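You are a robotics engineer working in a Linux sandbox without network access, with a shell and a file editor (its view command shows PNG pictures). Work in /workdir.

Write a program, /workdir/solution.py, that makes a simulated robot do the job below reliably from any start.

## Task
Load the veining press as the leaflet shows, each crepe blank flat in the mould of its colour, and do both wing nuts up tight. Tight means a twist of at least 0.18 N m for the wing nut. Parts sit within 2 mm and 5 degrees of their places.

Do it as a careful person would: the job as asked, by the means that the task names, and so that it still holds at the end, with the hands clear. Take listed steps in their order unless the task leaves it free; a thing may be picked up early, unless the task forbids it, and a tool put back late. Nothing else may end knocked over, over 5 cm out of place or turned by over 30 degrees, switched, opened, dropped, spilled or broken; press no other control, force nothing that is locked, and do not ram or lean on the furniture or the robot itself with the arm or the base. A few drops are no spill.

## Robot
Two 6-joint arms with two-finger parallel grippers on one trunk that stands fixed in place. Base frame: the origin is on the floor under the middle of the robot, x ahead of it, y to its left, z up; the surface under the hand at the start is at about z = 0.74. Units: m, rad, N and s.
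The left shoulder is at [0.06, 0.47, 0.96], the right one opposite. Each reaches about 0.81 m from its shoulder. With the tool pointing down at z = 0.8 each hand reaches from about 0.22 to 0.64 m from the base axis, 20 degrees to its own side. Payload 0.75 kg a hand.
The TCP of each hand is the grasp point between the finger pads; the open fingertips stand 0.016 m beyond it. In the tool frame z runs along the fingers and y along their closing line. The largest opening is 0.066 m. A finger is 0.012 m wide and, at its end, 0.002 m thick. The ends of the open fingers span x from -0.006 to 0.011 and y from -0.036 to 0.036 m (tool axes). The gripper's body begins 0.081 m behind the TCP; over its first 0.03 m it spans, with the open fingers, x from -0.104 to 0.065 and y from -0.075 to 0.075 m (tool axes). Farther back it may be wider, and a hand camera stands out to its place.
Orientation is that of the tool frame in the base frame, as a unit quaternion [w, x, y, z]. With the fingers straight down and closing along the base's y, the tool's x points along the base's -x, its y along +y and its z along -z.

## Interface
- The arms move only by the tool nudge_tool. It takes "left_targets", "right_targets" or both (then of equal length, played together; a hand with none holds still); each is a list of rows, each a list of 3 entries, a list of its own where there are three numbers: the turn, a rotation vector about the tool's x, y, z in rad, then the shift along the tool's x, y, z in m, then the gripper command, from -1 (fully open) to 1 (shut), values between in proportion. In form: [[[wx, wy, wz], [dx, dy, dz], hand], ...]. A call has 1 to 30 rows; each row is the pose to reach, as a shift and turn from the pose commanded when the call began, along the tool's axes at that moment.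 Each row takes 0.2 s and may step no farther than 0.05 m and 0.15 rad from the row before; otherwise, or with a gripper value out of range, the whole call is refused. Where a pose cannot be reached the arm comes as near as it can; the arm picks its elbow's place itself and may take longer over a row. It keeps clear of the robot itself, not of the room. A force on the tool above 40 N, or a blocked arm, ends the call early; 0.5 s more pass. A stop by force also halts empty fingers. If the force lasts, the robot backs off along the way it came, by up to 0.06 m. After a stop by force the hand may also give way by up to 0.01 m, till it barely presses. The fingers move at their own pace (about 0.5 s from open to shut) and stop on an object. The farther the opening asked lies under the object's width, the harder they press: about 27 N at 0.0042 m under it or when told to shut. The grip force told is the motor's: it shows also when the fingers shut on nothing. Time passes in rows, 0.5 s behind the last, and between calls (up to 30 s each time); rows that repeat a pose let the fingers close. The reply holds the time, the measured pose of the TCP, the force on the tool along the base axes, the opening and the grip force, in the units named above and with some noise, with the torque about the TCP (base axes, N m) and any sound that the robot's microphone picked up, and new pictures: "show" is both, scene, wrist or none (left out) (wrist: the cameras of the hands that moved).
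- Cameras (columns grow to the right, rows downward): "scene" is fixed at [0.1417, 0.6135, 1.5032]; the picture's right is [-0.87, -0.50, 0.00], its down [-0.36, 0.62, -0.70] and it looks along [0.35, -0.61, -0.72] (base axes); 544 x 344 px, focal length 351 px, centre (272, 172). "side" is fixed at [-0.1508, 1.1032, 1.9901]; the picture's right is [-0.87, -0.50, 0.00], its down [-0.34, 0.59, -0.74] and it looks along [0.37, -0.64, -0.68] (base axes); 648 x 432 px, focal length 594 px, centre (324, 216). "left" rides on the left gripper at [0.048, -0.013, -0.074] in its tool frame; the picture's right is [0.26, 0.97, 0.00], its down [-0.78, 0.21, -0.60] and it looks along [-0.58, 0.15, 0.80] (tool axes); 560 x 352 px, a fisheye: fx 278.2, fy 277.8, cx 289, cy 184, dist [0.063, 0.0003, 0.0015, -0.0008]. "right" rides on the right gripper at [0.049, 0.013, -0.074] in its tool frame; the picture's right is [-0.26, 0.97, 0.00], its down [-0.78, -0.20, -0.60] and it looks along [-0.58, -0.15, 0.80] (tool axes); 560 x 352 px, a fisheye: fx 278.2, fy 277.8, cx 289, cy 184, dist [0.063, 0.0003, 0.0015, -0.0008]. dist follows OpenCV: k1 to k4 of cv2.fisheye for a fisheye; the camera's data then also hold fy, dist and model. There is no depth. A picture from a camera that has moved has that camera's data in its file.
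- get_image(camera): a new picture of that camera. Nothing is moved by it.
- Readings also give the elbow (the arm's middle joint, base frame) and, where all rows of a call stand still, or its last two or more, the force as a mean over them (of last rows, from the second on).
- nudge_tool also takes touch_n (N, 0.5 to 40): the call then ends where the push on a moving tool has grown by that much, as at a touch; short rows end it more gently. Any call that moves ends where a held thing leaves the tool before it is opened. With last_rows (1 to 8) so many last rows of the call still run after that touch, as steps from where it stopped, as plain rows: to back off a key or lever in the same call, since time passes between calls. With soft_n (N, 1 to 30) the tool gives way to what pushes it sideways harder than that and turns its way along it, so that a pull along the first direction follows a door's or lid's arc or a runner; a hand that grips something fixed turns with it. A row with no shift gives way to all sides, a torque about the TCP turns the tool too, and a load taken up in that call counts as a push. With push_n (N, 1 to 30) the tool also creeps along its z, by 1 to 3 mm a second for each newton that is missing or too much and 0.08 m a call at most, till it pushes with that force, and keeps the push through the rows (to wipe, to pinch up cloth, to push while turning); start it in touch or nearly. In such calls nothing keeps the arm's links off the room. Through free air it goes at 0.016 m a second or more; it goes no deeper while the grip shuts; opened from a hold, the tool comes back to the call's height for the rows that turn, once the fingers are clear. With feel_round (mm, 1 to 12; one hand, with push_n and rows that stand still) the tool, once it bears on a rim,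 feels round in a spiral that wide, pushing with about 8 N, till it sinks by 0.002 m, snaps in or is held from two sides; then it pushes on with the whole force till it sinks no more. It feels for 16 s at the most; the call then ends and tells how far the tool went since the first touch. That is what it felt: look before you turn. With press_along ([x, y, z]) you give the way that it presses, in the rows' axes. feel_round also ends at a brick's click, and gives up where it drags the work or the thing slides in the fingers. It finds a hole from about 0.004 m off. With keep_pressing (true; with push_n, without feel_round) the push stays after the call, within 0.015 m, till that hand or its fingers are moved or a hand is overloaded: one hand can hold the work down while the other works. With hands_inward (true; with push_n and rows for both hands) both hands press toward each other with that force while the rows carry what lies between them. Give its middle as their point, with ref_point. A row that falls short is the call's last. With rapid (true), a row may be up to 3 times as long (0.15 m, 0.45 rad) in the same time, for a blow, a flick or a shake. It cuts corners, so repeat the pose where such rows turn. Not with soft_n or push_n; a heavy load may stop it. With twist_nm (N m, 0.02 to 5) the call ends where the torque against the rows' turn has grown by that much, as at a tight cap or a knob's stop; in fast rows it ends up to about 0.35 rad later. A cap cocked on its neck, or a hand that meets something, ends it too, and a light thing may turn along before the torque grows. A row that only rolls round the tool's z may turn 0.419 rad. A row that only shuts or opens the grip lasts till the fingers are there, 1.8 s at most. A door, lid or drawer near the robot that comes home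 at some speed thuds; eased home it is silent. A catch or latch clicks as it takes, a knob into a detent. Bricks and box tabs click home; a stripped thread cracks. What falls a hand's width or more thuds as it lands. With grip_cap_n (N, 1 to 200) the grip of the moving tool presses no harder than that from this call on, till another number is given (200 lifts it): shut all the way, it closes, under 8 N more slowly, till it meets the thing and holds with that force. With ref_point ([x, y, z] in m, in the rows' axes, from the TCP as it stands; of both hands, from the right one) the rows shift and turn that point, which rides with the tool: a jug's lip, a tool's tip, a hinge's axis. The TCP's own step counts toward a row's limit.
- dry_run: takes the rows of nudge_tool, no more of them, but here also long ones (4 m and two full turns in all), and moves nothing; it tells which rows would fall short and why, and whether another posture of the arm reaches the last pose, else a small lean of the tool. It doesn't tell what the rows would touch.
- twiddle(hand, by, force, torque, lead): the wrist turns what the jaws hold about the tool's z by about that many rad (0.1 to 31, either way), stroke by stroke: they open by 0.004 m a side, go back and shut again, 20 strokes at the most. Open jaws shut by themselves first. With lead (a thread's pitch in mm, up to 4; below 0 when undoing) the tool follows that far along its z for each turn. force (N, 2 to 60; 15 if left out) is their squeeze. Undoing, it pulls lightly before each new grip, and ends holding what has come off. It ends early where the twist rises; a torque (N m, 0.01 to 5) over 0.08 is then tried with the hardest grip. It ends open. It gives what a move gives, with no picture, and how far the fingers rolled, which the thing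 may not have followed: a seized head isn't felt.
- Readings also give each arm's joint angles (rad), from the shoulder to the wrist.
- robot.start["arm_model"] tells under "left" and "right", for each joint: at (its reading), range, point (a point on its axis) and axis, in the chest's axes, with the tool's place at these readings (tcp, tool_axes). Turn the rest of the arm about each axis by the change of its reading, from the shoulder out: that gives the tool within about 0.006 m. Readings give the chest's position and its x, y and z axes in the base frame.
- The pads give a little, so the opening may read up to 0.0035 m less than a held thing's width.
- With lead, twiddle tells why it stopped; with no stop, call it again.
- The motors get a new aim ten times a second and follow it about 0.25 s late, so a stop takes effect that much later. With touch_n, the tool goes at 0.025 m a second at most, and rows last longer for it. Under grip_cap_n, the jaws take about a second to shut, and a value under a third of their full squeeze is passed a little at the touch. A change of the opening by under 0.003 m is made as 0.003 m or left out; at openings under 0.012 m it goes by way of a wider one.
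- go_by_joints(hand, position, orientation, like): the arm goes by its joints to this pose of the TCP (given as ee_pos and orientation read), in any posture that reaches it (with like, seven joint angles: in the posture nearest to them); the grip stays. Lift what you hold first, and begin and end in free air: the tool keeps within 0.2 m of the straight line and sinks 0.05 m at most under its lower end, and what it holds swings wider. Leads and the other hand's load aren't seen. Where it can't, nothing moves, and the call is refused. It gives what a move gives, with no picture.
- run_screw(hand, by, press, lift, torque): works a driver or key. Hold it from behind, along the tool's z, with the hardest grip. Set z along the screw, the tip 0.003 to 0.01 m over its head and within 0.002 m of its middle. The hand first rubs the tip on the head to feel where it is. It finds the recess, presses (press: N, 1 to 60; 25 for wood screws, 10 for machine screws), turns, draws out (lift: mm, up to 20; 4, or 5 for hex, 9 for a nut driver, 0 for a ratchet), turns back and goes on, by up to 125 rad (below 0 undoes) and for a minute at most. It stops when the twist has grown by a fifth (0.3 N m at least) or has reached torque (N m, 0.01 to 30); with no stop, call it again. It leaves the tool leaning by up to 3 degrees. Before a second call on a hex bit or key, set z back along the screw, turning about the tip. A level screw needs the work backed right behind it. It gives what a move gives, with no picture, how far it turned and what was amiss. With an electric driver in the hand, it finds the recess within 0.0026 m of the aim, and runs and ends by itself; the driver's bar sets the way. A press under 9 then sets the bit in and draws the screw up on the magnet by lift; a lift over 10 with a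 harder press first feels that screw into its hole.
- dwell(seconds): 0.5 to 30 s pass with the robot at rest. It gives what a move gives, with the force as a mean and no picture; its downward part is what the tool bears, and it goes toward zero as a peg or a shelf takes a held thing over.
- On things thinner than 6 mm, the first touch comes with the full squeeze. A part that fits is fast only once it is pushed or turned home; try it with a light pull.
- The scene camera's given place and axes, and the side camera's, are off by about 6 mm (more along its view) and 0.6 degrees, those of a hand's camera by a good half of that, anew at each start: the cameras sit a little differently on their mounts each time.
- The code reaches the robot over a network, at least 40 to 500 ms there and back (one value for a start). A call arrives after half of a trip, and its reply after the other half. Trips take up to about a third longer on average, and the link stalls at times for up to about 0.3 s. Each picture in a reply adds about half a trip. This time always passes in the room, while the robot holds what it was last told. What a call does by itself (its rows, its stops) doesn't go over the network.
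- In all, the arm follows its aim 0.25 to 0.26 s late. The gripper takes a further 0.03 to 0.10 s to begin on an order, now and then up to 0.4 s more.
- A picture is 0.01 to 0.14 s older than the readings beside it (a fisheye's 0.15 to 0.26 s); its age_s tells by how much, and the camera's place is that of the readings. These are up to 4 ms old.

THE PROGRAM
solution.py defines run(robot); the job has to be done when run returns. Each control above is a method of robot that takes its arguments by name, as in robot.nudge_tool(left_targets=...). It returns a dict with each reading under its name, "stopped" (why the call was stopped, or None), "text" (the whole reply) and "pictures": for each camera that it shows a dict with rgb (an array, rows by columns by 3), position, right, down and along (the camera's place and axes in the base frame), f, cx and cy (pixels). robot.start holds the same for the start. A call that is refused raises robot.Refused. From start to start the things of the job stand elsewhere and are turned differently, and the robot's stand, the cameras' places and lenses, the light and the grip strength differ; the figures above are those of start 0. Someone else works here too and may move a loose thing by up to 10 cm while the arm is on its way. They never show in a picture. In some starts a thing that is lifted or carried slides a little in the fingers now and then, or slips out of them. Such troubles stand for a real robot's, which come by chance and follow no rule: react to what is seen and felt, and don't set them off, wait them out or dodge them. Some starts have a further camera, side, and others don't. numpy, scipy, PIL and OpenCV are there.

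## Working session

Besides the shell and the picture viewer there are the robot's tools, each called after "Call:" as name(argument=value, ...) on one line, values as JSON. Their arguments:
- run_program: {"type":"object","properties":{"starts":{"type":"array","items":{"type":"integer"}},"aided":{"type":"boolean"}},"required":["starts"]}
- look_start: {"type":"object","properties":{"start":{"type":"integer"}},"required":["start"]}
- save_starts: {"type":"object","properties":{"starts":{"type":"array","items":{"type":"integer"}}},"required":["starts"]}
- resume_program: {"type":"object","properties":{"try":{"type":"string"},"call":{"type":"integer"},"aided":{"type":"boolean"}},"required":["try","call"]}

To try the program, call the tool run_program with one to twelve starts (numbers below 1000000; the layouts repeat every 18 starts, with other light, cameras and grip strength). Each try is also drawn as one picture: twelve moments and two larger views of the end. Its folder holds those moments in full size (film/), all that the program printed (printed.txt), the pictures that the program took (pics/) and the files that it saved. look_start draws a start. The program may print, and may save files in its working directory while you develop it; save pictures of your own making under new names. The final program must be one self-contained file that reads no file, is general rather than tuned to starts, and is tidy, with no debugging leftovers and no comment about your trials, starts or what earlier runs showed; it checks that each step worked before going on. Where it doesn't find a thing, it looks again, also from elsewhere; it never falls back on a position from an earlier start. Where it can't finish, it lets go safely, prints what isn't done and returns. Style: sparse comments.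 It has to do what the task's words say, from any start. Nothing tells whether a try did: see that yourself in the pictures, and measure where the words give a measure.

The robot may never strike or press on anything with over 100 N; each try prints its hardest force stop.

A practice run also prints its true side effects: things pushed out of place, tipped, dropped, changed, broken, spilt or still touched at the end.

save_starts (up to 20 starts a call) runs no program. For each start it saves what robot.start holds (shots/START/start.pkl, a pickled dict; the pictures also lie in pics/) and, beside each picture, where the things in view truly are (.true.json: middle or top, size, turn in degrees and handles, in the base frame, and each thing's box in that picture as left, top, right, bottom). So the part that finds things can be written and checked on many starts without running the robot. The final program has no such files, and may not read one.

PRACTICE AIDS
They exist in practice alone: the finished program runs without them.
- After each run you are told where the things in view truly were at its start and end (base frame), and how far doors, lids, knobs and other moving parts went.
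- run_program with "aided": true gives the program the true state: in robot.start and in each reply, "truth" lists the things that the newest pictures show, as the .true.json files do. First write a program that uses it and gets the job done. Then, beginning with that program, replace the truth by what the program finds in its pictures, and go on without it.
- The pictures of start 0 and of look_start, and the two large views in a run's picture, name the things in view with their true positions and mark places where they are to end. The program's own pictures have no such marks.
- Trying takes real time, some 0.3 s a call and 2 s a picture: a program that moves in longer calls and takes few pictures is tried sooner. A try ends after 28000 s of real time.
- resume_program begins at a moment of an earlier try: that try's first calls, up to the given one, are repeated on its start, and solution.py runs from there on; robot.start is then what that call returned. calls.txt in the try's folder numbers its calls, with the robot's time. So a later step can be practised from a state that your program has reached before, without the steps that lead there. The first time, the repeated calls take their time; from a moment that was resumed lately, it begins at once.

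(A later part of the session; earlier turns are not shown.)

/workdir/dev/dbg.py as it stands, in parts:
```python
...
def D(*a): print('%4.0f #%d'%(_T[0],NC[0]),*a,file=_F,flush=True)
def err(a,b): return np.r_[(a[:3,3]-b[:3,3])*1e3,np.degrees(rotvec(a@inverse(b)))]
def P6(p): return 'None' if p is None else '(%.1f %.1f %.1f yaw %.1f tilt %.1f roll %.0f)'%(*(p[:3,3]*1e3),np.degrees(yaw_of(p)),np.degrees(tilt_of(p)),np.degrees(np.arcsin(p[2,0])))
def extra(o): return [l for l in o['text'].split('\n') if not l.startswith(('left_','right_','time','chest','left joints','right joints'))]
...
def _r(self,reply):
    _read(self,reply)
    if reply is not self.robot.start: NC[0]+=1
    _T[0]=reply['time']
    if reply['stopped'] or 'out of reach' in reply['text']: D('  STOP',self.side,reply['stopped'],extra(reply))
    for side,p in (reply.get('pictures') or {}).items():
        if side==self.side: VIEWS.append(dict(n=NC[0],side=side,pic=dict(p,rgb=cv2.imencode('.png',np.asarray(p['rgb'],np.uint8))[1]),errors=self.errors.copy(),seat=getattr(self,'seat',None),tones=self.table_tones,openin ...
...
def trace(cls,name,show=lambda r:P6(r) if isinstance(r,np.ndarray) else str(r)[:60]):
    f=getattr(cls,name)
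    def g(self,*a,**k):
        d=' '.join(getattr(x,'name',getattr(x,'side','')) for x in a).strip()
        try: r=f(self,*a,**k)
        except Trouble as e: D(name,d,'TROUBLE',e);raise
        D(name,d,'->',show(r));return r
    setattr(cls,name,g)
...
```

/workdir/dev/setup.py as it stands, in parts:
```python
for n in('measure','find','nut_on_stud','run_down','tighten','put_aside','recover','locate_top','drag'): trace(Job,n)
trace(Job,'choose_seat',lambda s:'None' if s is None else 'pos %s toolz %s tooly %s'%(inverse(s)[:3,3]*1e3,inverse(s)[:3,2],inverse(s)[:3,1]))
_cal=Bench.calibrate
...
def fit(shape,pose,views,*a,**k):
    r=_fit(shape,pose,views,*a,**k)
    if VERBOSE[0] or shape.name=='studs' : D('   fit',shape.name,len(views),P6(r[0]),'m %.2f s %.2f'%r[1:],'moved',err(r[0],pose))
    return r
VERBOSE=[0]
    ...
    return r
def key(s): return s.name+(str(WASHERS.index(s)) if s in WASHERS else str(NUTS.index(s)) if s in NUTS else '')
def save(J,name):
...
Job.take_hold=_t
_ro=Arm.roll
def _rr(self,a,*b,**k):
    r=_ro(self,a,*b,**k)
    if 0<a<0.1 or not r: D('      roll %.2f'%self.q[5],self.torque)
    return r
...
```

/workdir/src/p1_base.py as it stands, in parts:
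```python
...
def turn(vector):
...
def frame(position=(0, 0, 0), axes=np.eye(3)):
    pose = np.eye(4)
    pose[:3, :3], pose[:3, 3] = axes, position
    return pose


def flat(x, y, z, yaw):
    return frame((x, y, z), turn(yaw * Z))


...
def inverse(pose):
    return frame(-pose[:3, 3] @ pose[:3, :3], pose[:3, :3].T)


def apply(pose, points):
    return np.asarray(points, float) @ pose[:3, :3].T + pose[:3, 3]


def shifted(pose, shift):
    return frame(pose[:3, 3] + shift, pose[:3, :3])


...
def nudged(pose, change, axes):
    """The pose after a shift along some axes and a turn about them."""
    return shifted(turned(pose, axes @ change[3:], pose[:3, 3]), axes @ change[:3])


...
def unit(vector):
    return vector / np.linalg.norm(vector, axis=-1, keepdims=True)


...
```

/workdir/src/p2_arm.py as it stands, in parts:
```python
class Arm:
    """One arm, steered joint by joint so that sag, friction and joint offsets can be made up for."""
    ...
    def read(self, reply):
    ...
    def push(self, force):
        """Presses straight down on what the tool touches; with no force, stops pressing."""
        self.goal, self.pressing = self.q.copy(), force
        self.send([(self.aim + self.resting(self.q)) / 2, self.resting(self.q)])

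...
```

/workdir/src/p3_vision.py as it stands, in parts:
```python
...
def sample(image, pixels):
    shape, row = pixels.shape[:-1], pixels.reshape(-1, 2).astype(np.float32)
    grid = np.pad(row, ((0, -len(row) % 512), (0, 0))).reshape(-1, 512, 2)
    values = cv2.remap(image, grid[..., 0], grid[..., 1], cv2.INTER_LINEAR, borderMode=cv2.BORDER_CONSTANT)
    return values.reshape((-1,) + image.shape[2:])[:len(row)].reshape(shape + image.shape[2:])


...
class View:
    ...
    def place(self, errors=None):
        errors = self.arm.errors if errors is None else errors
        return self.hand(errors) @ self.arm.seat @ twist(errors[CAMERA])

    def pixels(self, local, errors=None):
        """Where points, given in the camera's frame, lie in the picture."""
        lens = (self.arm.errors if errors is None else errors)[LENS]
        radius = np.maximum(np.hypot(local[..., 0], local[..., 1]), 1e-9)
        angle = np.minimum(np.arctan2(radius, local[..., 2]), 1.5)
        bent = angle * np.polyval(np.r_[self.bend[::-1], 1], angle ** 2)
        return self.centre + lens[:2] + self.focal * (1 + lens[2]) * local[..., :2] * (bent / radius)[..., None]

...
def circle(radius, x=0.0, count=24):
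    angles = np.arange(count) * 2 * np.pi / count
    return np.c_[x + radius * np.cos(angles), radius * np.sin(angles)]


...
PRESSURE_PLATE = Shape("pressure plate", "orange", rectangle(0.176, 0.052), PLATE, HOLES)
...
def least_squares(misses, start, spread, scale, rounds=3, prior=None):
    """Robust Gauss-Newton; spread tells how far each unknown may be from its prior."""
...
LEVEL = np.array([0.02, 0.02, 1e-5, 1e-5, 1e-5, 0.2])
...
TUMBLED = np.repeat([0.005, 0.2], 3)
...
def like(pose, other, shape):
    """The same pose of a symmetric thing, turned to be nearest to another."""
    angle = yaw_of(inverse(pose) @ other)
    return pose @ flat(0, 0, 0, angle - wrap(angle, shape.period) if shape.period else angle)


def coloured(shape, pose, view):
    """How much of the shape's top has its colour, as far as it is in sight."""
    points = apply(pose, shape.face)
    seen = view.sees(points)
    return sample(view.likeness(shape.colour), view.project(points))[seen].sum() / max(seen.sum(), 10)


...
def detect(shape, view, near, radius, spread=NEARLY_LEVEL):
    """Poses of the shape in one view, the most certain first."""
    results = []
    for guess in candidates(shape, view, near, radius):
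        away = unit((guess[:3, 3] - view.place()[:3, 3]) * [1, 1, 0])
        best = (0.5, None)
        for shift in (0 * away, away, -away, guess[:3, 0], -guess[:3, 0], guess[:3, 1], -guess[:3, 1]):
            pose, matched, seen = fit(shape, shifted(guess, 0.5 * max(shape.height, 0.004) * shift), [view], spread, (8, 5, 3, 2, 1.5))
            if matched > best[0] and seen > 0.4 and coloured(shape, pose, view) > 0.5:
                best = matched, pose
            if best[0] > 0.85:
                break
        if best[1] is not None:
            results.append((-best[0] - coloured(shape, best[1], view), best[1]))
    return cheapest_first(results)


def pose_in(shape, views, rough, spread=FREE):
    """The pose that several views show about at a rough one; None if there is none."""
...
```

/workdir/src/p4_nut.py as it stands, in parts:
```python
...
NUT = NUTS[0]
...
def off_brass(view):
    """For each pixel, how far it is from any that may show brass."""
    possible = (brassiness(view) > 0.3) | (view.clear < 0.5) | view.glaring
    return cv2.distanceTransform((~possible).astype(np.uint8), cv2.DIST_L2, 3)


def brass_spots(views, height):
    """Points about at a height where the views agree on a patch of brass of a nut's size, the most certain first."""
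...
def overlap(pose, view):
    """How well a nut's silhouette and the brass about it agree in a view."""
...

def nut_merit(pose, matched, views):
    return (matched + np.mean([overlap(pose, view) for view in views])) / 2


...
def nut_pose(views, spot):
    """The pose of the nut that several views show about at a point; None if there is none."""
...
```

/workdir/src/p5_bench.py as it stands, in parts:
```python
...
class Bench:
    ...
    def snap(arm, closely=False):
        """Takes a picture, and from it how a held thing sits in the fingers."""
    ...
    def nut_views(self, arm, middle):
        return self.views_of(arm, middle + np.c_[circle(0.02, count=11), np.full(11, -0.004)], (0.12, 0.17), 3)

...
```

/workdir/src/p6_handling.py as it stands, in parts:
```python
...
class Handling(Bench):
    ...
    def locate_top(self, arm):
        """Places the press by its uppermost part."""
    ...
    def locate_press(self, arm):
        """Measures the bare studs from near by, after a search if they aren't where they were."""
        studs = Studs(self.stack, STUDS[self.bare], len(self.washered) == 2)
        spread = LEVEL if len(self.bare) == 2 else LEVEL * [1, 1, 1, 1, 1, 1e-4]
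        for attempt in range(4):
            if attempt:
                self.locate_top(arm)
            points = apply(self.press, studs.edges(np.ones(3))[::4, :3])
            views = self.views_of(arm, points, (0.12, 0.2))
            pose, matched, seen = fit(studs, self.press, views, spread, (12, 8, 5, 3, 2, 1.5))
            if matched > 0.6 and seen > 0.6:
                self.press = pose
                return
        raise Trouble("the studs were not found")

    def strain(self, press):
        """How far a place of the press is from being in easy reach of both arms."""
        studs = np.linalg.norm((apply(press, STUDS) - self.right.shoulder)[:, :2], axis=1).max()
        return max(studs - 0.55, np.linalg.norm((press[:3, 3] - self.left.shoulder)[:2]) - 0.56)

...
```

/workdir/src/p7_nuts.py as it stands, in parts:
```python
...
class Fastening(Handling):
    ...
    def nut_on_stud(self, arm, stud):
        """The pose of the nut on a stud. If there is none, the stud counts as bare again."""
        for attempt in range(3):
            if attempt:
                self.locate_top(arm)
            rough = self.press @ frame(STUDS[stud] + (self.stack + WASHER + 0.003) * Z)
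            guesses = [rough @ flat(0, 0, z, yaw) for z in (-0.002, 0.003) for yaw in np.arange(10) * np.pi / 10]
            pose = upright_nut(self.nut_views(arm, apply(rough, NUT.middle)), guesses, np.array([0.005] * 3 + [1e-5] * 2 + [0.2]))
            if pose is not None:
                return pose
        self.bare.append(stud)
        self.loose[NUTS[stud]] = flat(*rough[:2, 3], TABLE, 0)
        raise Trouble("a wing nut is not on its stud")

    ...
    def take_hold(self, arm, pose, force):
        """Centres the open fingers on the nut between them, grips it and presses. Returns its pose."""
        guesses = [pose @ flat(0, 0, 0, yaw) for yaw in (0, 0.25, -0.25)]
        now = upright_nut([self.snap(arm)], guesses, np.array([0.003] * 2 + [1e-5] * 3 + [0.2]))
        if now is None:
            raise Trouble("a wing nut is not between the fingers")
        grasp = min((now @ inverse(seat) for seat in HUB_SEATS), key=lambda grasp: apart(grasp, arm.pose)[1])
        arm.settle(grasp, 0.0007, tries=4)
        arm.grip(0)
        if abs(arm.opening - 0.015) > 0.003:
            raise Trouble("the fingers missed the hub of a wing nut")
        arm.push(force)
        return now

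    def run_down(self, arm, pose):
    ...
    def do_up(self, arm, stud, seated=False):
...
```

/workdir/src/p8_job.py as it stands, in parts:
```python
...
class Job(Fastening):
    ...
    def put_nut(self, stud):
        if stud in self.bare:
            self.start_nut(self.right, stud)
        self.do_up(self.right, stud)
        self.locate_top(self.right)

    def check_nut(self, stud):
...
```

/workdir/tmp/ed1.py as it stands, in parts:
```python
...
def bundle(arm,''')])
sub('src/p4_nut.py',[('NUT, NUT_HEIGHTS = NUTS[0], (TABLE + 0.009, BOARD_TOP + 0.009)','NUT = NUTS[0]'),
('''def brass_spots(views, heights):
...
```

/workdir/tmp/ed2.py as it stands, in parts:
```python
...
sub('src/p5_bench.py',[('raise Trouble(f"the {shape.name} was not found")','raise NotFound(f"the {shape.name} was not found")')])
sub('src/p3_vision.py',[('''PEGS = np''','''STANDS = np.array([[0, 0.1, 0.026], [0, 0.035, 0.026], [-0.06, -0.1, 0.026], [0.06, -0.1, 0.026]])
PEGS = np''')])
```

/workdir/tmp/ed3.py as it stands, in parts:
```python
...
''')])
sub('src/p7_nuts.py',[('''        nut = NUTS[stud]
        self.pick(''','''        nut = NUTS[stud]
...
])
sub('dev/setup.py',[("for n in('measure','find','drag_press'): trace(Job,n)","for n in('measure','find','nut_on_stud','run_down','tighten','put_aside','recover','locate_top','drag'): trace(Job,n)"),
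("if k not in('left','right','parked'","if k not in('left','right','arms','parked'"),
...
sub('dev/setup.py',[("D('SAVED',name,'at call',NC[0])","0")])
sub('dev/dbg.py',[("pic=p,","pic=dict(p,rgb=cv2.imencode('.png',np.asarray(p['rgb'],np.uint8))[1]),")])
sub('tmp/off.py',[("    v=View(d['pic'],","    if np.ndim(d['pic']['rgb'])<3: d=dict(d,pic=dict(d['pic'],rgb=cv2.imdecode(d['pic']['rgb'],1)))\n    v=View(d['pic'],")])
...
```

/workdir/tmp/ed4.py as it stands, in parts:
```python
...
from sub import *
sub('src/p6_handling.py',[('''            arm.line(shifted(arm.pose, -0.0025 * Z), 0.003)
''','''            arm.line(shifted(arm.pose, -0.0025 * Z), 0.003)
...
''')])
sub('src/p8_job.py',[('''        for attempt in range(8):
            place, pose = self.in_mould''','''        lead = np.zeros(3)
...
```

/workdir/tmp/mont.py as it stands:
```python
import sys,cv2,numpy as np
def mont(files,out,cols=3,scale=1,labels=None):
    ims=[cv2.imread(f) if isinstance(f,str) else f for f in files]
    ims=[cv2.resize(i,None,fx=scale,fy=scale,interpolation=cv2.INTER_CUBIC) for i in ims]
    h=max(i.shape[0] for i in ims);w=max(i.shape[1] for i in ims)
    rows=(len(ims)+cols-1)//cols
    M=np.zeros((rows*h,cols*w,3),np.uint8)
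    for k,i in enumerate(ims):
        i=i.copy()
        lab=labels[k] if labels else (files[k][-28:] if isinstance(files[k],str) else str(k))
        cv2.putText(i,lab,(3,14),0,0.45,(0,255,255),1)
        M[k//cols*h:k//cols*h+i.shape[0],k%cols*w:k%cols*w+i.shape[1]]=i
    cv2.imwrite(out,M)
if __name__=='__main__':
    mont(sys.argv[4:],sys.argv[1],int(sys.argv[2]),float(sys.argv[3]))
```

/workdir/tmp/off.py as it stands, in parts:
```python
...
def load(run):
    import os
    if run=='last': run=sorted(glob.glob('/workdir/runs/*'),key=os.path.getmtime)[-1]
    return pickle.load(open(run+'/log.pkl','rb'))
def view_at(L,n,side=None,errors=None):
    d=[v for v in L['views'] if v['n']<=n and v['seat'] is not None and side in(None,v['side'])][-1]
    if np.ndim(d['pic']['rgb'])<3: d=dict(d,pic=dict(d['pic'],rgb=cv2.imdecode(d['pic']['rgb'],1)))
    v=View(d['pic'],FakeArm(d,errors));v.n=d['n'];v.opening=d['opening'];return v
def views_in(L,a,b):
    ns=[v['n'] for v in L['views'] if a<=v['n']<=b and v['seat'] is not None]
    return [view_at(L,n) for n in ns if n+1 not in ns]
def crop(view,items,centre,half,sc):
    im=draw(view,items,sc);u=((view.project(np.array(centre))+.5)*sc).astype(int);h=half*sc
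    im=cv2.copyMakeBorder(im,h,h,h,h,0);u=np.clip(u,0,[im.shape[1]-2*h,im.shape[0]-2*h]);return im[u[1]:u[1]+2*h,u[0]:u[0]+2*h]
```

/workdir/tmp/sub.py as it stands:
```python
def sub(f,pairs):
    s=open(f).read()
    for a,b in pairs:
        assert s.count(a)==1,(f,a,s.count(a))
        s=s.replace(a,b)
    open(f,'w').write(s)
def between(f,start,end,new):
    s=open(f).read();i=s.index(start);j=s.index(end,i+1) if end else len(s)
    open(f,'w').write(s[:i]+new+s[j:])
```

View /workdir/tmp/a.png

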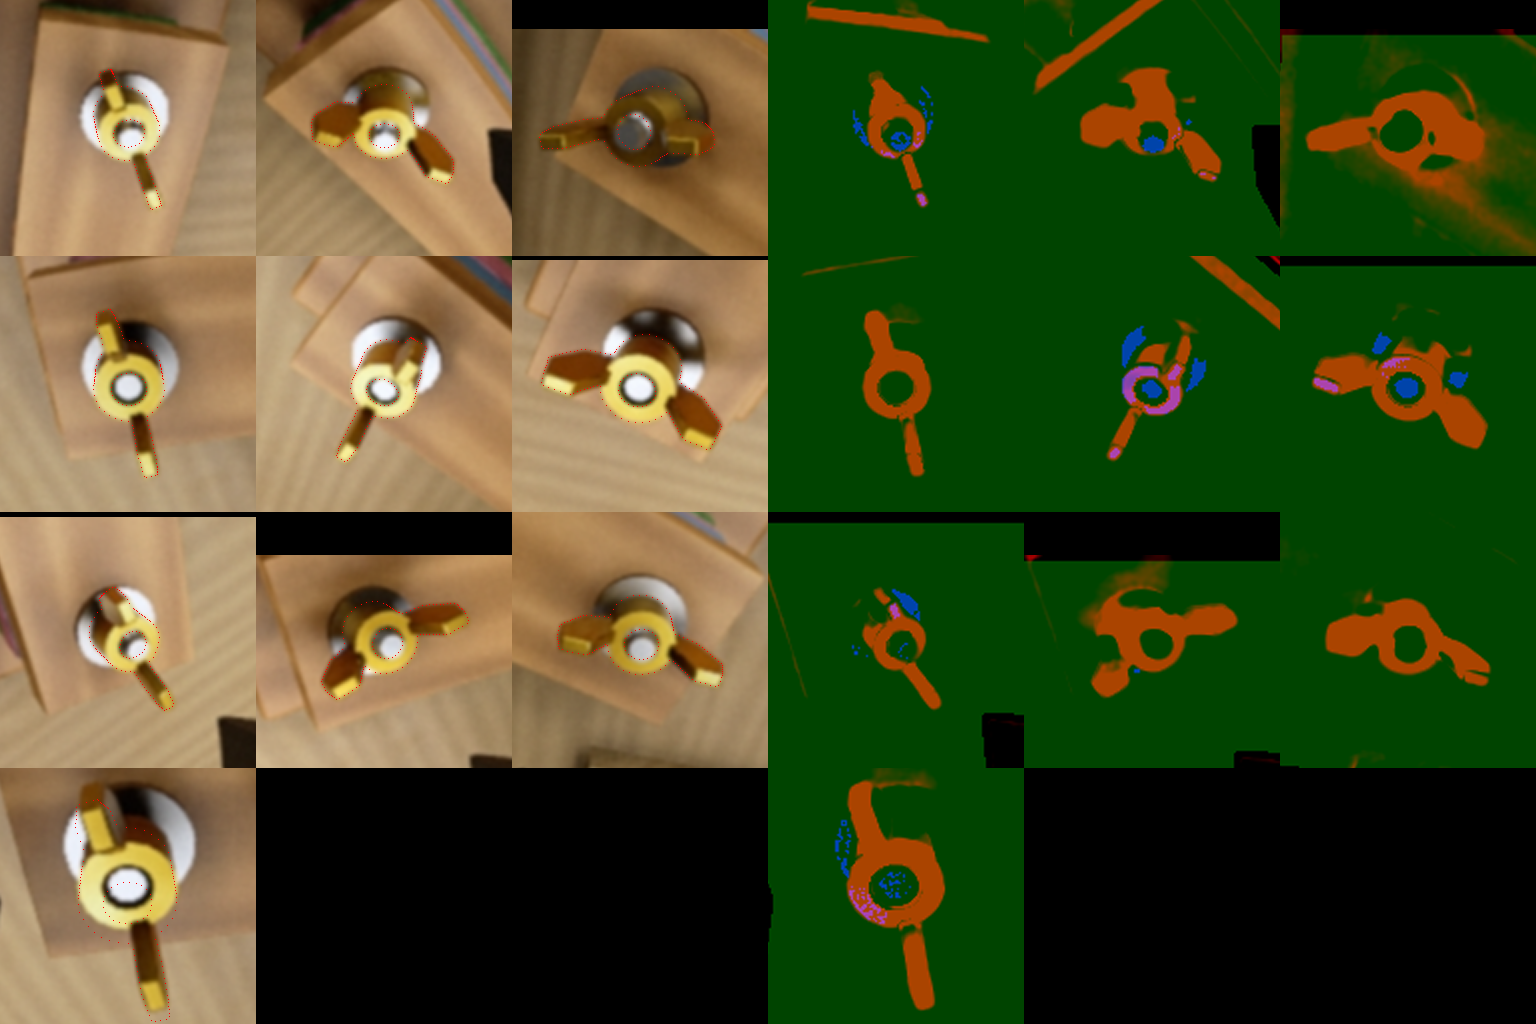

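```bash
cd /workdir; cat > tmp/t51.py <<'E'
exec(open('/workdir/tmp/off.py').read())
L=load('runs/054_start1')
V=views_in(L,25,58);print([v.n for v in V])
S=brass_spots(V[:3],0.766);q=nut_pose(V[:3],S[0]);print(q)
ims=[crop(v,[(NUT,q)],apply(q,NUT.middle),64,3) for v in V][:8]
ims+=[0*ims[0]]*(-len(ims)%4)
cv2.imwrite('tmp/a.png',np.vstack([np.hstack(ims[k:k+4]) for k in range(0,len(ims),4)]))
E
python3 tmp/t51.py; sed -n 569,590p runs/054_start1/calls.txt; grep -n "choose_seat" runs/054_start1/dbg.txt | head -3; grep "pick wing" runs/054_start1/dbg.txt | head -2
```

```text
[26, 29, 31, 35, 51, 53, 55, 57]
[[ 0.89 -0.31 -0.33  0.42]
 [-0.31  0.11 -0.95 -0.32]
 [ 0.33  0.94  0.    0.77]
 [ 0.    0.    0.    1.  ]]
569 1116.7 s nudge_tool
570 1117.5 s nudge_tool
571 1120.0 s nudge_tool
572 1126.5 s nudge_tool
573 1127.3 s nudge_tool
574 1128.2 s nudge_tool
575 1130.0 s nudge_tool
576 1131.1 s nudge_tool
577 1132.3 s nudge_tool
578 1133.4 s nudge_tool
579 1134.4 s nudge_tool
580 1135.5 s nudge_tool
581 1136.5 s nudge_tool
582 1137.5 s nudge_tool
583 1141.0 s nudge_tool
584 1142.2 s nudge_tool
585 1144.3 s nudge_tool
586 1145.5 s nudge_tool
587 1147.0 s nudge_tool
588 1147.8 s go_by_joints
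589 1148.9 s nudge_tool
590 1149.7 s nudge_tool
17:1231 #88 choose_seat right wing nut -> pos [ 0.  0. 19.] toolz [ 0.  0. -1.] tooly [-0. -1.  0.]
57:1584 #295 choose_seat right wing nut -> None
64:1630 #320 choose_seat right wing nut -> pos [ 0.  0. 19.] toolz [ 0.  0. -1.] tooly [-0. -1.  0.]
1118 #31 pick wing nut at (423.4 -319.9 766.3 yaw -17.6 tilt 90.0 roll 18) toolz [ 0.35  0.1  -0.93] tooly [ 0.91 -0.29  0.31] seat [15.68  0.   18.37] (np.float64(0.04780000000000023), 7, np.float64(0.029469170368700517))
1165 #57 pick wing nut at (409.1 -306.4 767.0 yaw -40.4 tilt 90.9 roll -17) toolz [-0.1   0.34 -0.93] tooly [ 0.73 -0.62 -0.3 ] seat [15.73  0.   17.93] (np.float64(0.04780000000000001), 7, np.float64(0.0296107387331523))
```

View /workdir/tmp/a.png

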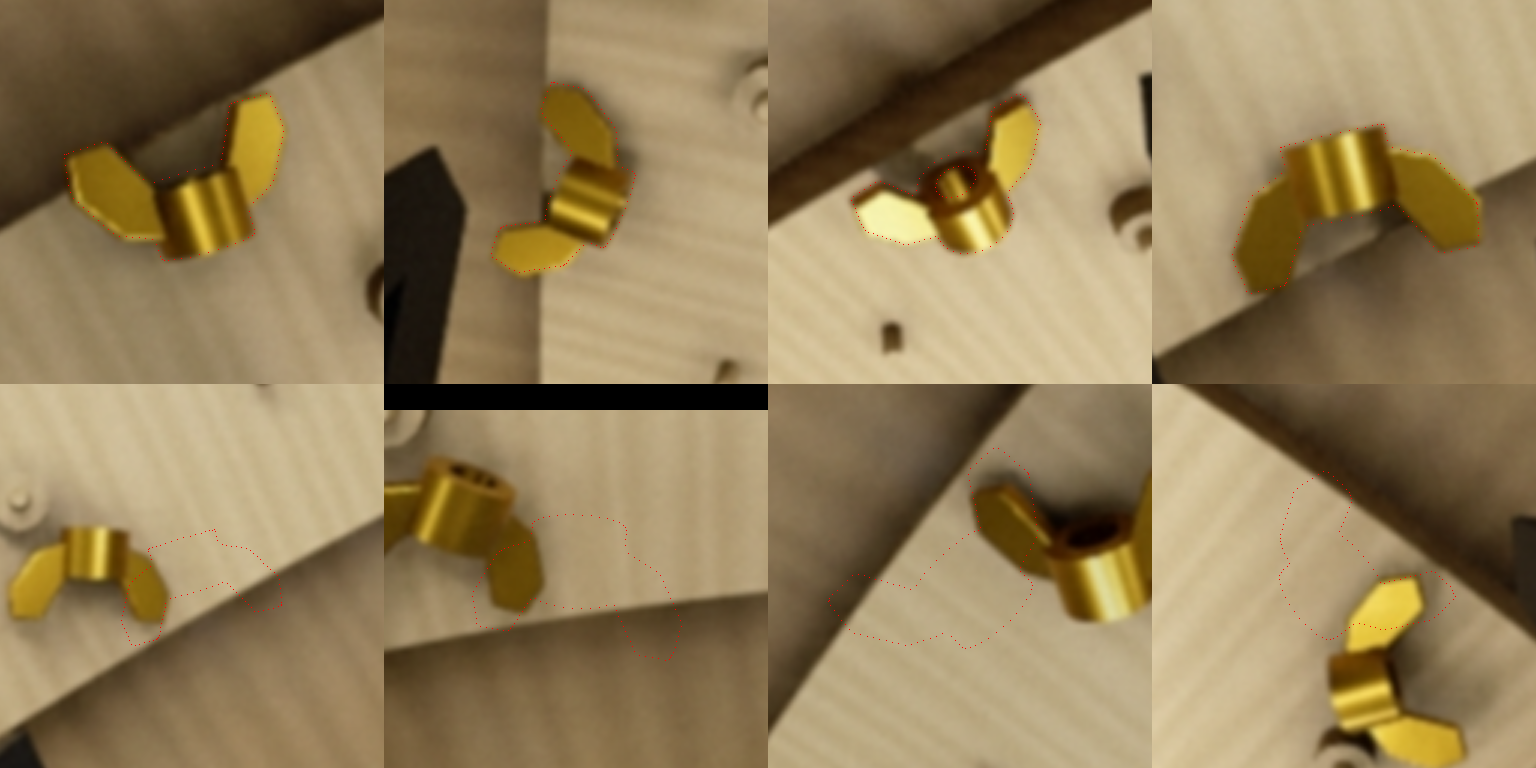

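```bash
cd /workdir; cat > tmp/ed5.py <<'E'
import sys;sys.path.insert(0,'/workdir/tmp')
from sub import *
between('src/p4_nut.py','def nut_merit(',None,'''def best_nut(views, guesses, freedom, count):
    """Fits those of some poses that lie best on the brass in the views. Returns the best fit's merit and pose."""
    maps, eyes = [off_brass(view) for view in views], [inverse(view.place()) for view in views]

    def strays(points):
        return np.concatenate([sample(m, v.pixels(apply(e, points))) for m, v, e in zip(maps, views, eyes)], -1)

    best = (0, None)
    misfit = (np.minimum(strays(np.array([apply(guess, NUT.face) for guess in guesses])), 10) ** 2).mean(1)
    for k in np.argsort(misfit)[:count]:
        spread, axes = freedom(guesses[k])
        change = least_squares(lambda x: strays(apply(nudged(guesses[k], x, axes), NUT.hull)), np.zeros(6), spread, 2, 6)
        pose, matched, seen = fit(NUT, nudged(guesses[k], change, axes), views, spread, (5, 3, 2, 1.5, 1.5), axes)
        merit = (matched + np.mean([overlap(pose, view) for view in views])) / 2
        if merit > best[0] and seen > 0.5:
            best = merit, pose
    return best


def upright_nut(views, rough, radius, yaws, rise):
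    """The pose of an upright nut within a radius of a rough one and about so much higher or lower; None if there is none."""
    steps = np.linspace(-radius, radius, 15)
    guesses = [rough @ flat(x, y, 0, yaw) for x, y, yaw in itertools.product(steps, steps, yaws)]
    merit, pose = best_nut(views, guesses, lambda _: (np.array([0.005, 0.005, rise, 1e-5, 1e-5, 0.2]), np.eye(3)), 10)
    return pose if merit > 0.55 else None


def nut_freedom(pose):
    """How a nut at rest may be off a pose: the spread and its axes."""
    lying = abs(pose[2, 2]) < 0.05
    axes = turn(np.arctan2(pose[1, 2], pose[0, 2]) * Z)
    return np.array([0.005, 0.005, 0.0003, 0.1 if lying else 1e-4, 1e-4, 0.2]), axes


RESTING = [np.eye(3), turn(2.13 * X)] + [turn(np.pi / 2 * X) @ turn(roll * Z) for roll in (-0.32, 0, 0.32)]


def nut_pose(views, spot):
    """The pose of the nut that several views show about at a point; None if there is none."""
    sight = sum(unit(view.place()[:3, 3] - spot) for view in views)

    def at(height, axes):
        return frame(spot + sight * (height - spot[2]) / sight[2] - axes @ NUT.middle, axes)

    resting = [at(floor - ((NUT.hull - NUT.middle) @ axes[2]).min(), turn(yaw * Z) @ axes)
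               for floor in (TABLE, BOARD_TOP) for axes in RESTING for yaw in np.arange(32) * np.pi / 16]
    merit, pose = best_nut(views, resting, nut_freedom, 14)
    if merit < 0.82:
        tumbled = [at(spot[2], axes) for axes in Rotation.random(1500, random_state=0).as_matrix()]
        other_merit, other = best_nut(views, tumbled, lambda _: (TUMBLED, np.eye(3)), 14)
        if other_merit - 0.05 > merit:
            merit, pose = other_merit - 0.05, other
    return pose if merit > 0.62 else None

''')
sub('src/p7_nuts.py',[('''            guesses = [rough @ flat(0, 0, z, yaw) for z in (-0.002, 0.003) for yaw in np.arange(10) * np.pi / 10]
            pose = upright_nut(self.nut_views(arm, apply(rough, NUT.middle)), guesses, np.array([0.005] * 3 + [1e-5] * 2 + [0.2]))
            if pose is not None:
''','''            pose = upright_nut(self.nut_views(arm, apply(rough, NUT.middle)), rough, 0.02, np.arange(16) * np.pi / 16, 0.005)
            if pose is not None and -0.006 < pose[2, 3] - rough[2, 3] < 0.012:
                self.press = shifted(self.press, (pose - rough)[:3, 3] * [1, 1, 0])
'''),
('''        guesses = [pose @ flat(0, 0, 0, yaw) for yaw in (0, 0.25, -0.25)]
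        now = upright_nut([self.snap(arm)], guesses, np.array([0.003] * 2 + [1e-5] * 3 + [0.2]))
''','''        now = upright_nut([self.snap(arm)], pose, 0.006, np.linspace(-0.3, 0.3, 7), 1e-5)
'''),
('''        arm.push(force)
        return now''','''        arm.push(force)
        self.press = shifted(self.press, (now - pose)[:3, 3] * [1, 1, 0])
        return now''')])
sub('src/p8_job.py',[('''        self.do_up(self.right, stud)
        self.locate_top(self.right)
''','''        self.do_up(self.right, stud)
''')])
sub('src/p6_handling.py',[('''            pose, matched, seen = fit(studs, self.press, views, spread, (12, 8, 5, 3, 2, 1.5))
''','''            shifts = [(0, 0)] + [*circle(0.007, count=6), *circle(0.015, count=12)]
            fits = [fit(studs, self.press @ frame((x, y, 0)), views, spread, (10, 6, 4, 2, 1.5)) for x, y in shifts]
            pose, matched, seen = max(fits, key=lambda result: result[1] * (result[2] > 0.6))
''')])
sub('src/p3_vision.py',[('''    best = (0.5, None)
    for view in views:
        for guess in detect(shape, view, rough[:3, 3], 0.03, spread)[:2]:
            pose, matched, _ = fit(shape, like(guess, rough, shape), views, spread, (6, 3, 2, 1.5))
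            if matched > best[0]:
                best = matched, pose
    return best[1]
''','''    best = (0.5, None)
    for guess in [rough] + [pose for view in views for pose in detect(shape, view, rough[:3, 3], 0.03, spread)[:2]]:
        pose, matched, seen = fit(shape, like(guess, rough, shape), views, spread, (6, 3, 2, 1.5))
        if matched > best[0] and seen > 0.4 and max(coloured(shape, pose, view) for view in views) > 0.5:
            best = matched, pose
    return best[1]
''')])
sub('dev/setup.py',[("if VERBOSE[0] or shape.name=='studs' :","if VERBOSE[0]:"),("'locate_top','drag')","'drag')"),
("    if 0<a<0.1 or not r: D('      roll %.2f'%self.q[5],self.torque)","    if 0<a<0.1: TQ.append(self.torque)"),
("_ro=Arm.roll","TQ=[];_ro=Arm.roll"),("'run_down','tighten',","'run_down',"),
("trace(Job,'choose_seat',","0 and trace(Job,'choose_seat',"),
("if reply['stopped']","if reply['stopped']") if 0 else ("def key(s)","def key(s)"),
])
open('dev/setup.py','a').write('''
_ti=Job.tighten
def _tt(self,*a):
    TQ.clear();r=_ti(self,*a);D('tighten',r,TQ,'idle %.2f'%self.idle_torque);return r
Job.tighten=_tt
for _n in('locate_press','locate_top'):
    def _w(f,n):
        def g(self,arm):
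            p=self.press;f(self,arm);D(n,arm.side,P6(self.press),'moved',err(self.press,p)[[0,1,5]],'strain %.3f'%self.strain(self.press))
        return g
    setattr(Job,_n,_w(getattr(Job,_n),_n))
''')
sub('dev/dbg.py',[("D('  STOP',self.side,reply['stopped'],extra(reply))","D('  STOP',self.side,reply['stopped'] or extra(reply))")])
E
python3 tmp/ed5.py; cat > tmp/t52.py <<'E'
exec(open('/workdir/tmp/off.py').read())
L=load('runs/054_start1');rng=np.random.default_rng(0)
for a,b,p in((242,248,flat(.2646,.0197,.8211,np.radians(-165))),(407,413,flat(.3899,-.0238,.8256,np.radians(-101))),(521,528,flat(.3884,-.0278,.8213,np.radians(173.4))),(125,132,flat(.2666,.0233,.8275,np.radians(-88.2)))):
    V=views_in(L,a,b)[-3:]
    for k in range(3):
        r=flat(*(p[:2,3]+rng.uniform(-.015,.015,2)),.824,0);t=time.time();q=upright_nut(V,r,0.02,np.arange(16)*np.pi/16,0.005);print(a,None if q is None else err(like(q,p,NUT),p),'%.1f s'%(time.time()-t))
for n,p in((392,flat(.391,-.019,.8260,np.radians(-101))),(403,flat(.391,-.021,.8254,np.radians(-101)))):
    V=[view_at(L,n)];t=time.time();q=upright_nut(V,p,0.006,np.linspace(-.3,.3,7),1e-5);print(n,V[0].n,None if q is None else err(like(q,p,NUT),p),'%.1f s'%(time.time()-t))
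for a,b,p in((415,419,flat(.3264,-.0027,.804,np.radians(161.5))),(530,534,flat(.3258,-.005,.804,np.radians(160))),(589,593,flat(.3258,-.005,.804,np.radians(160)))):
    V=views_in(L,a,b)[-2:]
    for d in((0,0),(4,3),(-8,5)):
        q=pose_in(PRESSURE_PLATE,V,shifted(p,np.r_[d,0]*1e-3),LEVEL);print(a,d,None if q is None else (err(q,p),fit(PRESSURE_PLATE,q,V,LEVEL,(1.5,))[1:]))
E
python3 tmp/t52.py
```

```text
242 [-0.03 -0.14  0.12 -0.   -0.   -0.15] 0.6 s
242 [ 0.01 -0.14  0.22  0.   -0.   -0.22] 0.6 s
242 [-0.04 -0.17  0.04 -0.   -0.   -0.2 ] 0.5 s
407 [-0.19 -0.08  0.38 -0.   -0.   -0.73] 0.5 s
407 [-0.16 -0.07  0.34 -0.   -0.   -0.67] 0.5 s
407 [-0.17 -0.02  0.36 -0.   -0.   -0.69] 0.5 s
521 [ 0.1   0.01 -0.19  0.    0.    0.08] 0.5 s
521 [ 0.14  0.01 -0.17  0.    0.    0.01] 0.5 s
521 [ 0.14  0.01 -0.19  0.    0.    0.  ] 0.5 s
125 [ 0.07 -0.01 -0.08  0.   -0.   -0.1 ] 0.5 s
125 [ 0.02 -0.04 -0.05  0.   -0.    0.04] 0.5 s
125 [-0.05 -0.17 -0.32  0.   -0.   -0.11] 0.5 s
392 391 [-0.07  0.09 -0.    0.   -0.   -1.61] 0.2 s
403 403 [-1.25 -2.72 -0.    0.   -0.   -0.25] 0.2 s
415 (0, 0) (array([-0.21,  0.12, -0.  , -0.  , -0.  ,  0.04]), (np.float64(0.7676767676767676), np.float64(1.0)))
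415 (4, 3) (array([ 9.77, -3.21, -0.  ,  0.  ,  0.  ,  0.06]), (np.float64(0.6161616161616161), np.float64(1.0)))
415 (-8, 5) (array([-9.07,  3.08, -0.  ,  0.  ,  0.  ,  0.06]), (np.float64(0.6384615384615384), np.float64(0.9848484848484849)))
530 (0, 0) (array([-0.01,  0.03, -0.  ,  0.  ,  0.  ,  0.1 ]), (np.float64(0.8131578947368421), np.float64(0.9595959595959596)))
530 (4, 3) (array([ 0.21, -0.03, -0.  ,  0.  ,  0.  ,  0.1 ]), (np.float64(0.7973684210526316), np.float64(0.9595959595959596)))
530 (-8, 5) (array([-7.16,  2.62, -0.  ,  0.  ,  0.  ,  0.07]), (np.float64(0.712), np.float64(0.946969696969697)))
589 (0, 0) (array([ 0.11, -0.27, -0.  , -0.  , -0.  , -0.08]), (np.float64(0.7301587301587301), np.float64(0.9545454545454546)))
589 (4, 3) None
589 (-8, 5) (array([-8.79,  3.  , -0.  , -0.  , -0.  , -0.04]), (np.float64(0.6317204301075269), np.float64(0.9393939393939394)))
```

```bash
cd /workdir; ls; ls src dev | head -80; wc -l src/*; cat build.sh; cat dev/full.py dev/setup.py dev/dbg.py
```

```text
__pycache__
build.sh
dev
pics
runs
shots
solution.py
src
start0
tmp
dev:
dbg.py
e1.py
e10.py
e11.py
e12.py
e12b.py
e13.py
e14.py
e15.py
e16.py
e17.py
e18.py
e19.py
e2.py
e20.py
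e21.py
e22.py
e23.py
e24.py
e25.py
e26.py
e27.py
e28.py
e29.py
e3.py
e30.py
e31.py
e32.py
e33.py
e34.py
e35.py
e36.py
e4.py
e5.py
e6.py
e7.py
e8.py
e9.py
full.py
kin.py
lib0.py
setup.py
state.py
vis0.py

src:
p1_base.py
p2_arm.py
p3_vision.py
p4_nut.py
p5_bench.py
p6_handling.py
p7_nuts.py
p8_job.py
  177 src/p1_base.py
  189 src/p2_arm.py
  410 src/p3_vision.py
  177 src/p4_nut.py
  260 src/p5_bench.py
  282 src/p6_handling.py
  222 src/p7_nuts.py
  240 src/p8_job.py
 1957 total
#!/bin/sh
cd /workdir; cat src/p[1-8]*.py "$@" > solution.py; python3 -m py_compile solution.py

run=guarded(run)
for n in('measure','find','nut_on_stud','run_down','put_aside','recover','drag'): trace(Job,n)
0 and trace(Job,'choose_seat',lambda s:'None' if s is None else 'pos %s toolz %s tooly %s'%(inverse(s)[:3,3]*1e3,inverse(s)[:3,2],inverse(s)[:3,1]))
_cal=Bench.calibrate
def _c(self,arm,*a):
    r=_cal(self,arm,*a);D('calibrate',arm.side,[P6(p) for p in r],'typ %.2f'%arm.typical,arm.errors[:6]*1e3,arm.errors[17:20]*1e3);return r
Bench.calibrate=_c
_fit=fit
def fit(shape,pose,views,*a,**k):
    r=_fit(shape,pose,views,*a,**k)
    if VERBOSE[0]: D('   fit',shape.name,len(views),P6(r[0]),'m %.2f s %.2f'%r[1:],'moved',err(r[0],pose))
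    return r
VERBOSE=[0]
_cb=calibrate
def calibrate(arm,views,things):
    r=_cb(arm,views,things)
    if r is None: D('   calibrate FAILED',getattr(arm,'typical',None))
    return r
def key(s): return s.name+(str(WASHERS.index(s)) if s in WASHERS else str(NUTS.index(s)) if s in NUTS else '')
def save(J,name):
    import copy
    S={k:v for k,v in J.__dict__.items() if k not in('left','right','arms','parked','loose','top','random')}
    S['loose']={key(k):v for k,v in J.loose.items()};S['top']=J.top and J.top.name;S['parked']=[a.side for a in J.parked]
    for a in(J.left,J.right): S[a.side]={k:v for k,v in a.__dict__.items() if k not in('robot','groups','view','reply','held')}
    _pk.dump(S,open(name+'.pkl','wb'));0
def restore(robot,S):
    J=Job.__new__(Job);J.__dict__.update(S);J.random=np.random.default_rng(1);J.washered={True:[0,1],False:[]}[S['washered']] if isinstance(S['washered'],bool) else S['washered']
    by={key(s):s for s in [*globals().values(),*WASHERS,*NUTS] if isinstance(s,(Shape,Nut))}
    J.loose={by[k]:v for k,v in S['loose'].items() if k in by};J.top=by.get(S['top'])
    for side in('left','right'):
        a=Arm.__new__(Arm);a.__dict__.update(S[side]);a.pinched=a.pressing=0;a.robot=robot;a.groups=[];a.view=a.held=None;a.reply=robot.start;setattr(J,side,a)
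    J.arms=J.left,J.right
    J.parked={getattr(J,s) for s in S['parked']}
    return J
_hp=held_pose
def held_pose(shape,view,seat):
    p=_hp(shape,view,seat)
    if p is None: D('   held: LOST');return p
    m=fit(shape,p,[view],IN_HAND,(1.5,))[1];e=err(inverse(view.hand())@p,seat)
    if m<0.6 or abs(e[:3]).max()>0.8 or abs(e).max()>3: D('   held',shape.name,'m %.2f'%m,'moved',e)
    return p
Job.note=lambda self,top,arm:D('   at',(apply(inverse(top)@arm.pose@arm.held[1],arm.held[0].holes if len(arm.held[0].holes) else np.zeros((1,3)))-(arm.held[0].holes if len(arm.held[0].holes) else 0)).ravel()*1e3,'open %.1f'%(arm.opening*1e3))
_pick=Handling.pick
def _p(self,arm,shape,pose,seat,*a):
    g=pose@inverse(seat);D('pick',shape.name,'at',P6(pose),'toolz',g[:3,2],'tooly',g[:3,1],'seat',seat[:3,3]*1e3,a)
    _pick(self,arm,shape,pose,seat,*a);D('   picked open %.1f'%(arm.opening*1e3),'vs plan',err(arm.held[1],seat))
Job.pick=_p
_sd=Job.setting_down
def _s(self,arm,nut,seat,*a):
    t=_sd(self,arm,nut,seat,*a);D('setting_down',t if t is None else 'nut %s toolz %s'%(P6(t@seat),t[:3,2]));return t
Job.setting_down=_s
#,lambda s:'None' if s is None else 'pos %s toolz %s'%(s[:3,3]*1e3,s[:3,2]))
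def truth(arm,name):
    return [([round(v,4) for v in t['centre']],t.get('yaw'),t.get('tilt')) for t in arm.reply.get('truth',[]) if name in t['name']]

_persist=Job.persist
def _ps(self,step,*things):
    def st(*a):
        try: step(*a)
        except Trouble as e: D('!! TROUBLE',e);raise
        except Exception: D('!! ERROR',_tb.format_exc());raise
    name=step.__name__+''.join('_'+getattr(t,'name',str(t)).replace(' ','_') for t in things)
    r=_persist(self,st,*things);D('==',name,'OK' if r else 'FAILED');
    if 'truth' in self.right.robot.start and step.__name__=='lay_blank': TT(self,things[0].name[:4],'base')
    if 'truth' in self.right.robot.start and step.__name__=='withdraw': TT(self,'')
    save(self,name);return r
Job.persist=_ps
_im=Job.in_mould
def _i(self,arm,shape):
    place,pose=_im(self,arm,shape);D('in_mould',P6(place),None if pose is None else err(inverse(place)@like(pose,place,shape),np.eye(4)));return place,pose
Job.in_mould=_i
_th=Job.take_hold
def _t(self,arm,pose,force):
    r=_th(self,arm,pose,force);D('   hold',err(r,pose)[[0,1,5]],'z %.1f'%(r[2,3]*1e3),'open %.1f q6 %.2f'%(arm.opening*1e3,arm.q[5]),'hand',((arm.pose@HUB_SEATS[0])[:3,3]-r[:3,3])*1e3,'F',arm.reply['right_contact_force'],'idle %.2f'%self.idle_torque);return r
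Job.take_hold=_t
TQ=[];_ro=Arm.roll
def _rr(self,a,*b,**k):
    r=_ro(self,a,*b,**k)
    if 0<a<0.1: TQ.append(self.torque)
    return r
Arm.roll=_rr
def TT(J,*names):
    o=J.right.robot.get_image(camera='scene');NC[0]+=1
    D('TRUTH',[(t['name'][:12],[round(v*1e3,1) for v in t['centre']],t.get('yaw'),t.get('tilt')) for t in o.get('truth',[]) if any(n in t['name'] for n in names)])

_ti=Job.tighten
def _tt(self,*a):
    TQ.clear();r=_ti(self,*a);D('tighten',r,TQ,'idle %.2f'%self.idle_torque);return r
Job.tighten=_tt
for _n in('locate_press','locate_top'):
    def _w(f,n):
        def g(self,arm):
            p=self.press;f(self,arm);D(n,arm.side,P6(self.press),'moved',err(self.press,p)[[0,1,5]],'strain %.3f'%self.strain(self.press))
        return g
    setattr(Job,_n,_w(getattr(Job,_n),_n))
import pickle as _pk, time as _tm, traceback as _tb
np.set_printoptions(precision=2,suppress=True,linewidth=200)
_F=open('dbg.txt','w');STORE=[];VIEWS=[];_T=[0.0];NC=[0]
def D(*a): print('%4.0f #%d'%(_T[0],NC[0]),*a,file=_F,flush=True)
def err(a,b): return np.r_[(a[:3,3]-b[:3,3])*1e3,np.degrees(rotvec(a@inverse(b)))]
def P6(p): return 'None' if p is None else '(%.1f %.1f %.1f yaw %.1f tilt %.1f roll %.0f)'%(*(p[:3,3]*1e3),np.degrees(yaw_of(p)),np.degrees(tilt_of(p)),np.degrees(np.arcsin(p[2,0])))
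def extra(o): return [l for l in o['text'].split('\n') if not l.startswith(('left_','right_','time','chest','left joints','right joints'))]
def dump(x=None): _pk.dump(dict(store=STORE,views=VIEWS,x=x),open('log.pkl','wb'))
_read=Arm.read
def _r(self,reply):
    _read(self,reply)
    if reply is not self.robot.start: NC[0]+=1
    _T[0]=reply['time']
    if reply['stopped'] or 'out of reach' in reply['text']: D('  STOP',self.side,reply['stopped'] or extra(reply))
    for side,p in (reply.get('pictures') or {}).items():
        if side==self.side: VIEWS.append(dict(n=NC[0],side=side,pic=dict(p,rgb=cv2.imencode('.png',np.asarray(p['rgb'],np.uint8))[1]),errors=self.errors.copy(),seat=getattr(self,'seat',None),tones=self.table_tones,opening=self.opening,q=self.q.copy()))
Arm.read=_r
def trace(cls,name,show=lambda r:P6(r) if isinstance(r,np.ndarray) else str(r)[:60]):
    f=getattr(cls,name)
    def g(self,*a,**k):
        d=' '.join(getattr(x,'name',getattr(x,'side','')) for x in a).strip()
        try: r=f(self,*a,**k)
        except Trouble as e: D(name,d,'TROUBLE',e);raise
        D(name,d,'->',show(r));return r
    setattr(cls,name,g)
def guarded(f):
    def run(robot):
        t=_tm.process_time()
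        try: f(robot)
        except Exception: D(_tb.format_exc())
        D('cpu %.0f'%(_tm.process_time()-t));dump()
    return run
```

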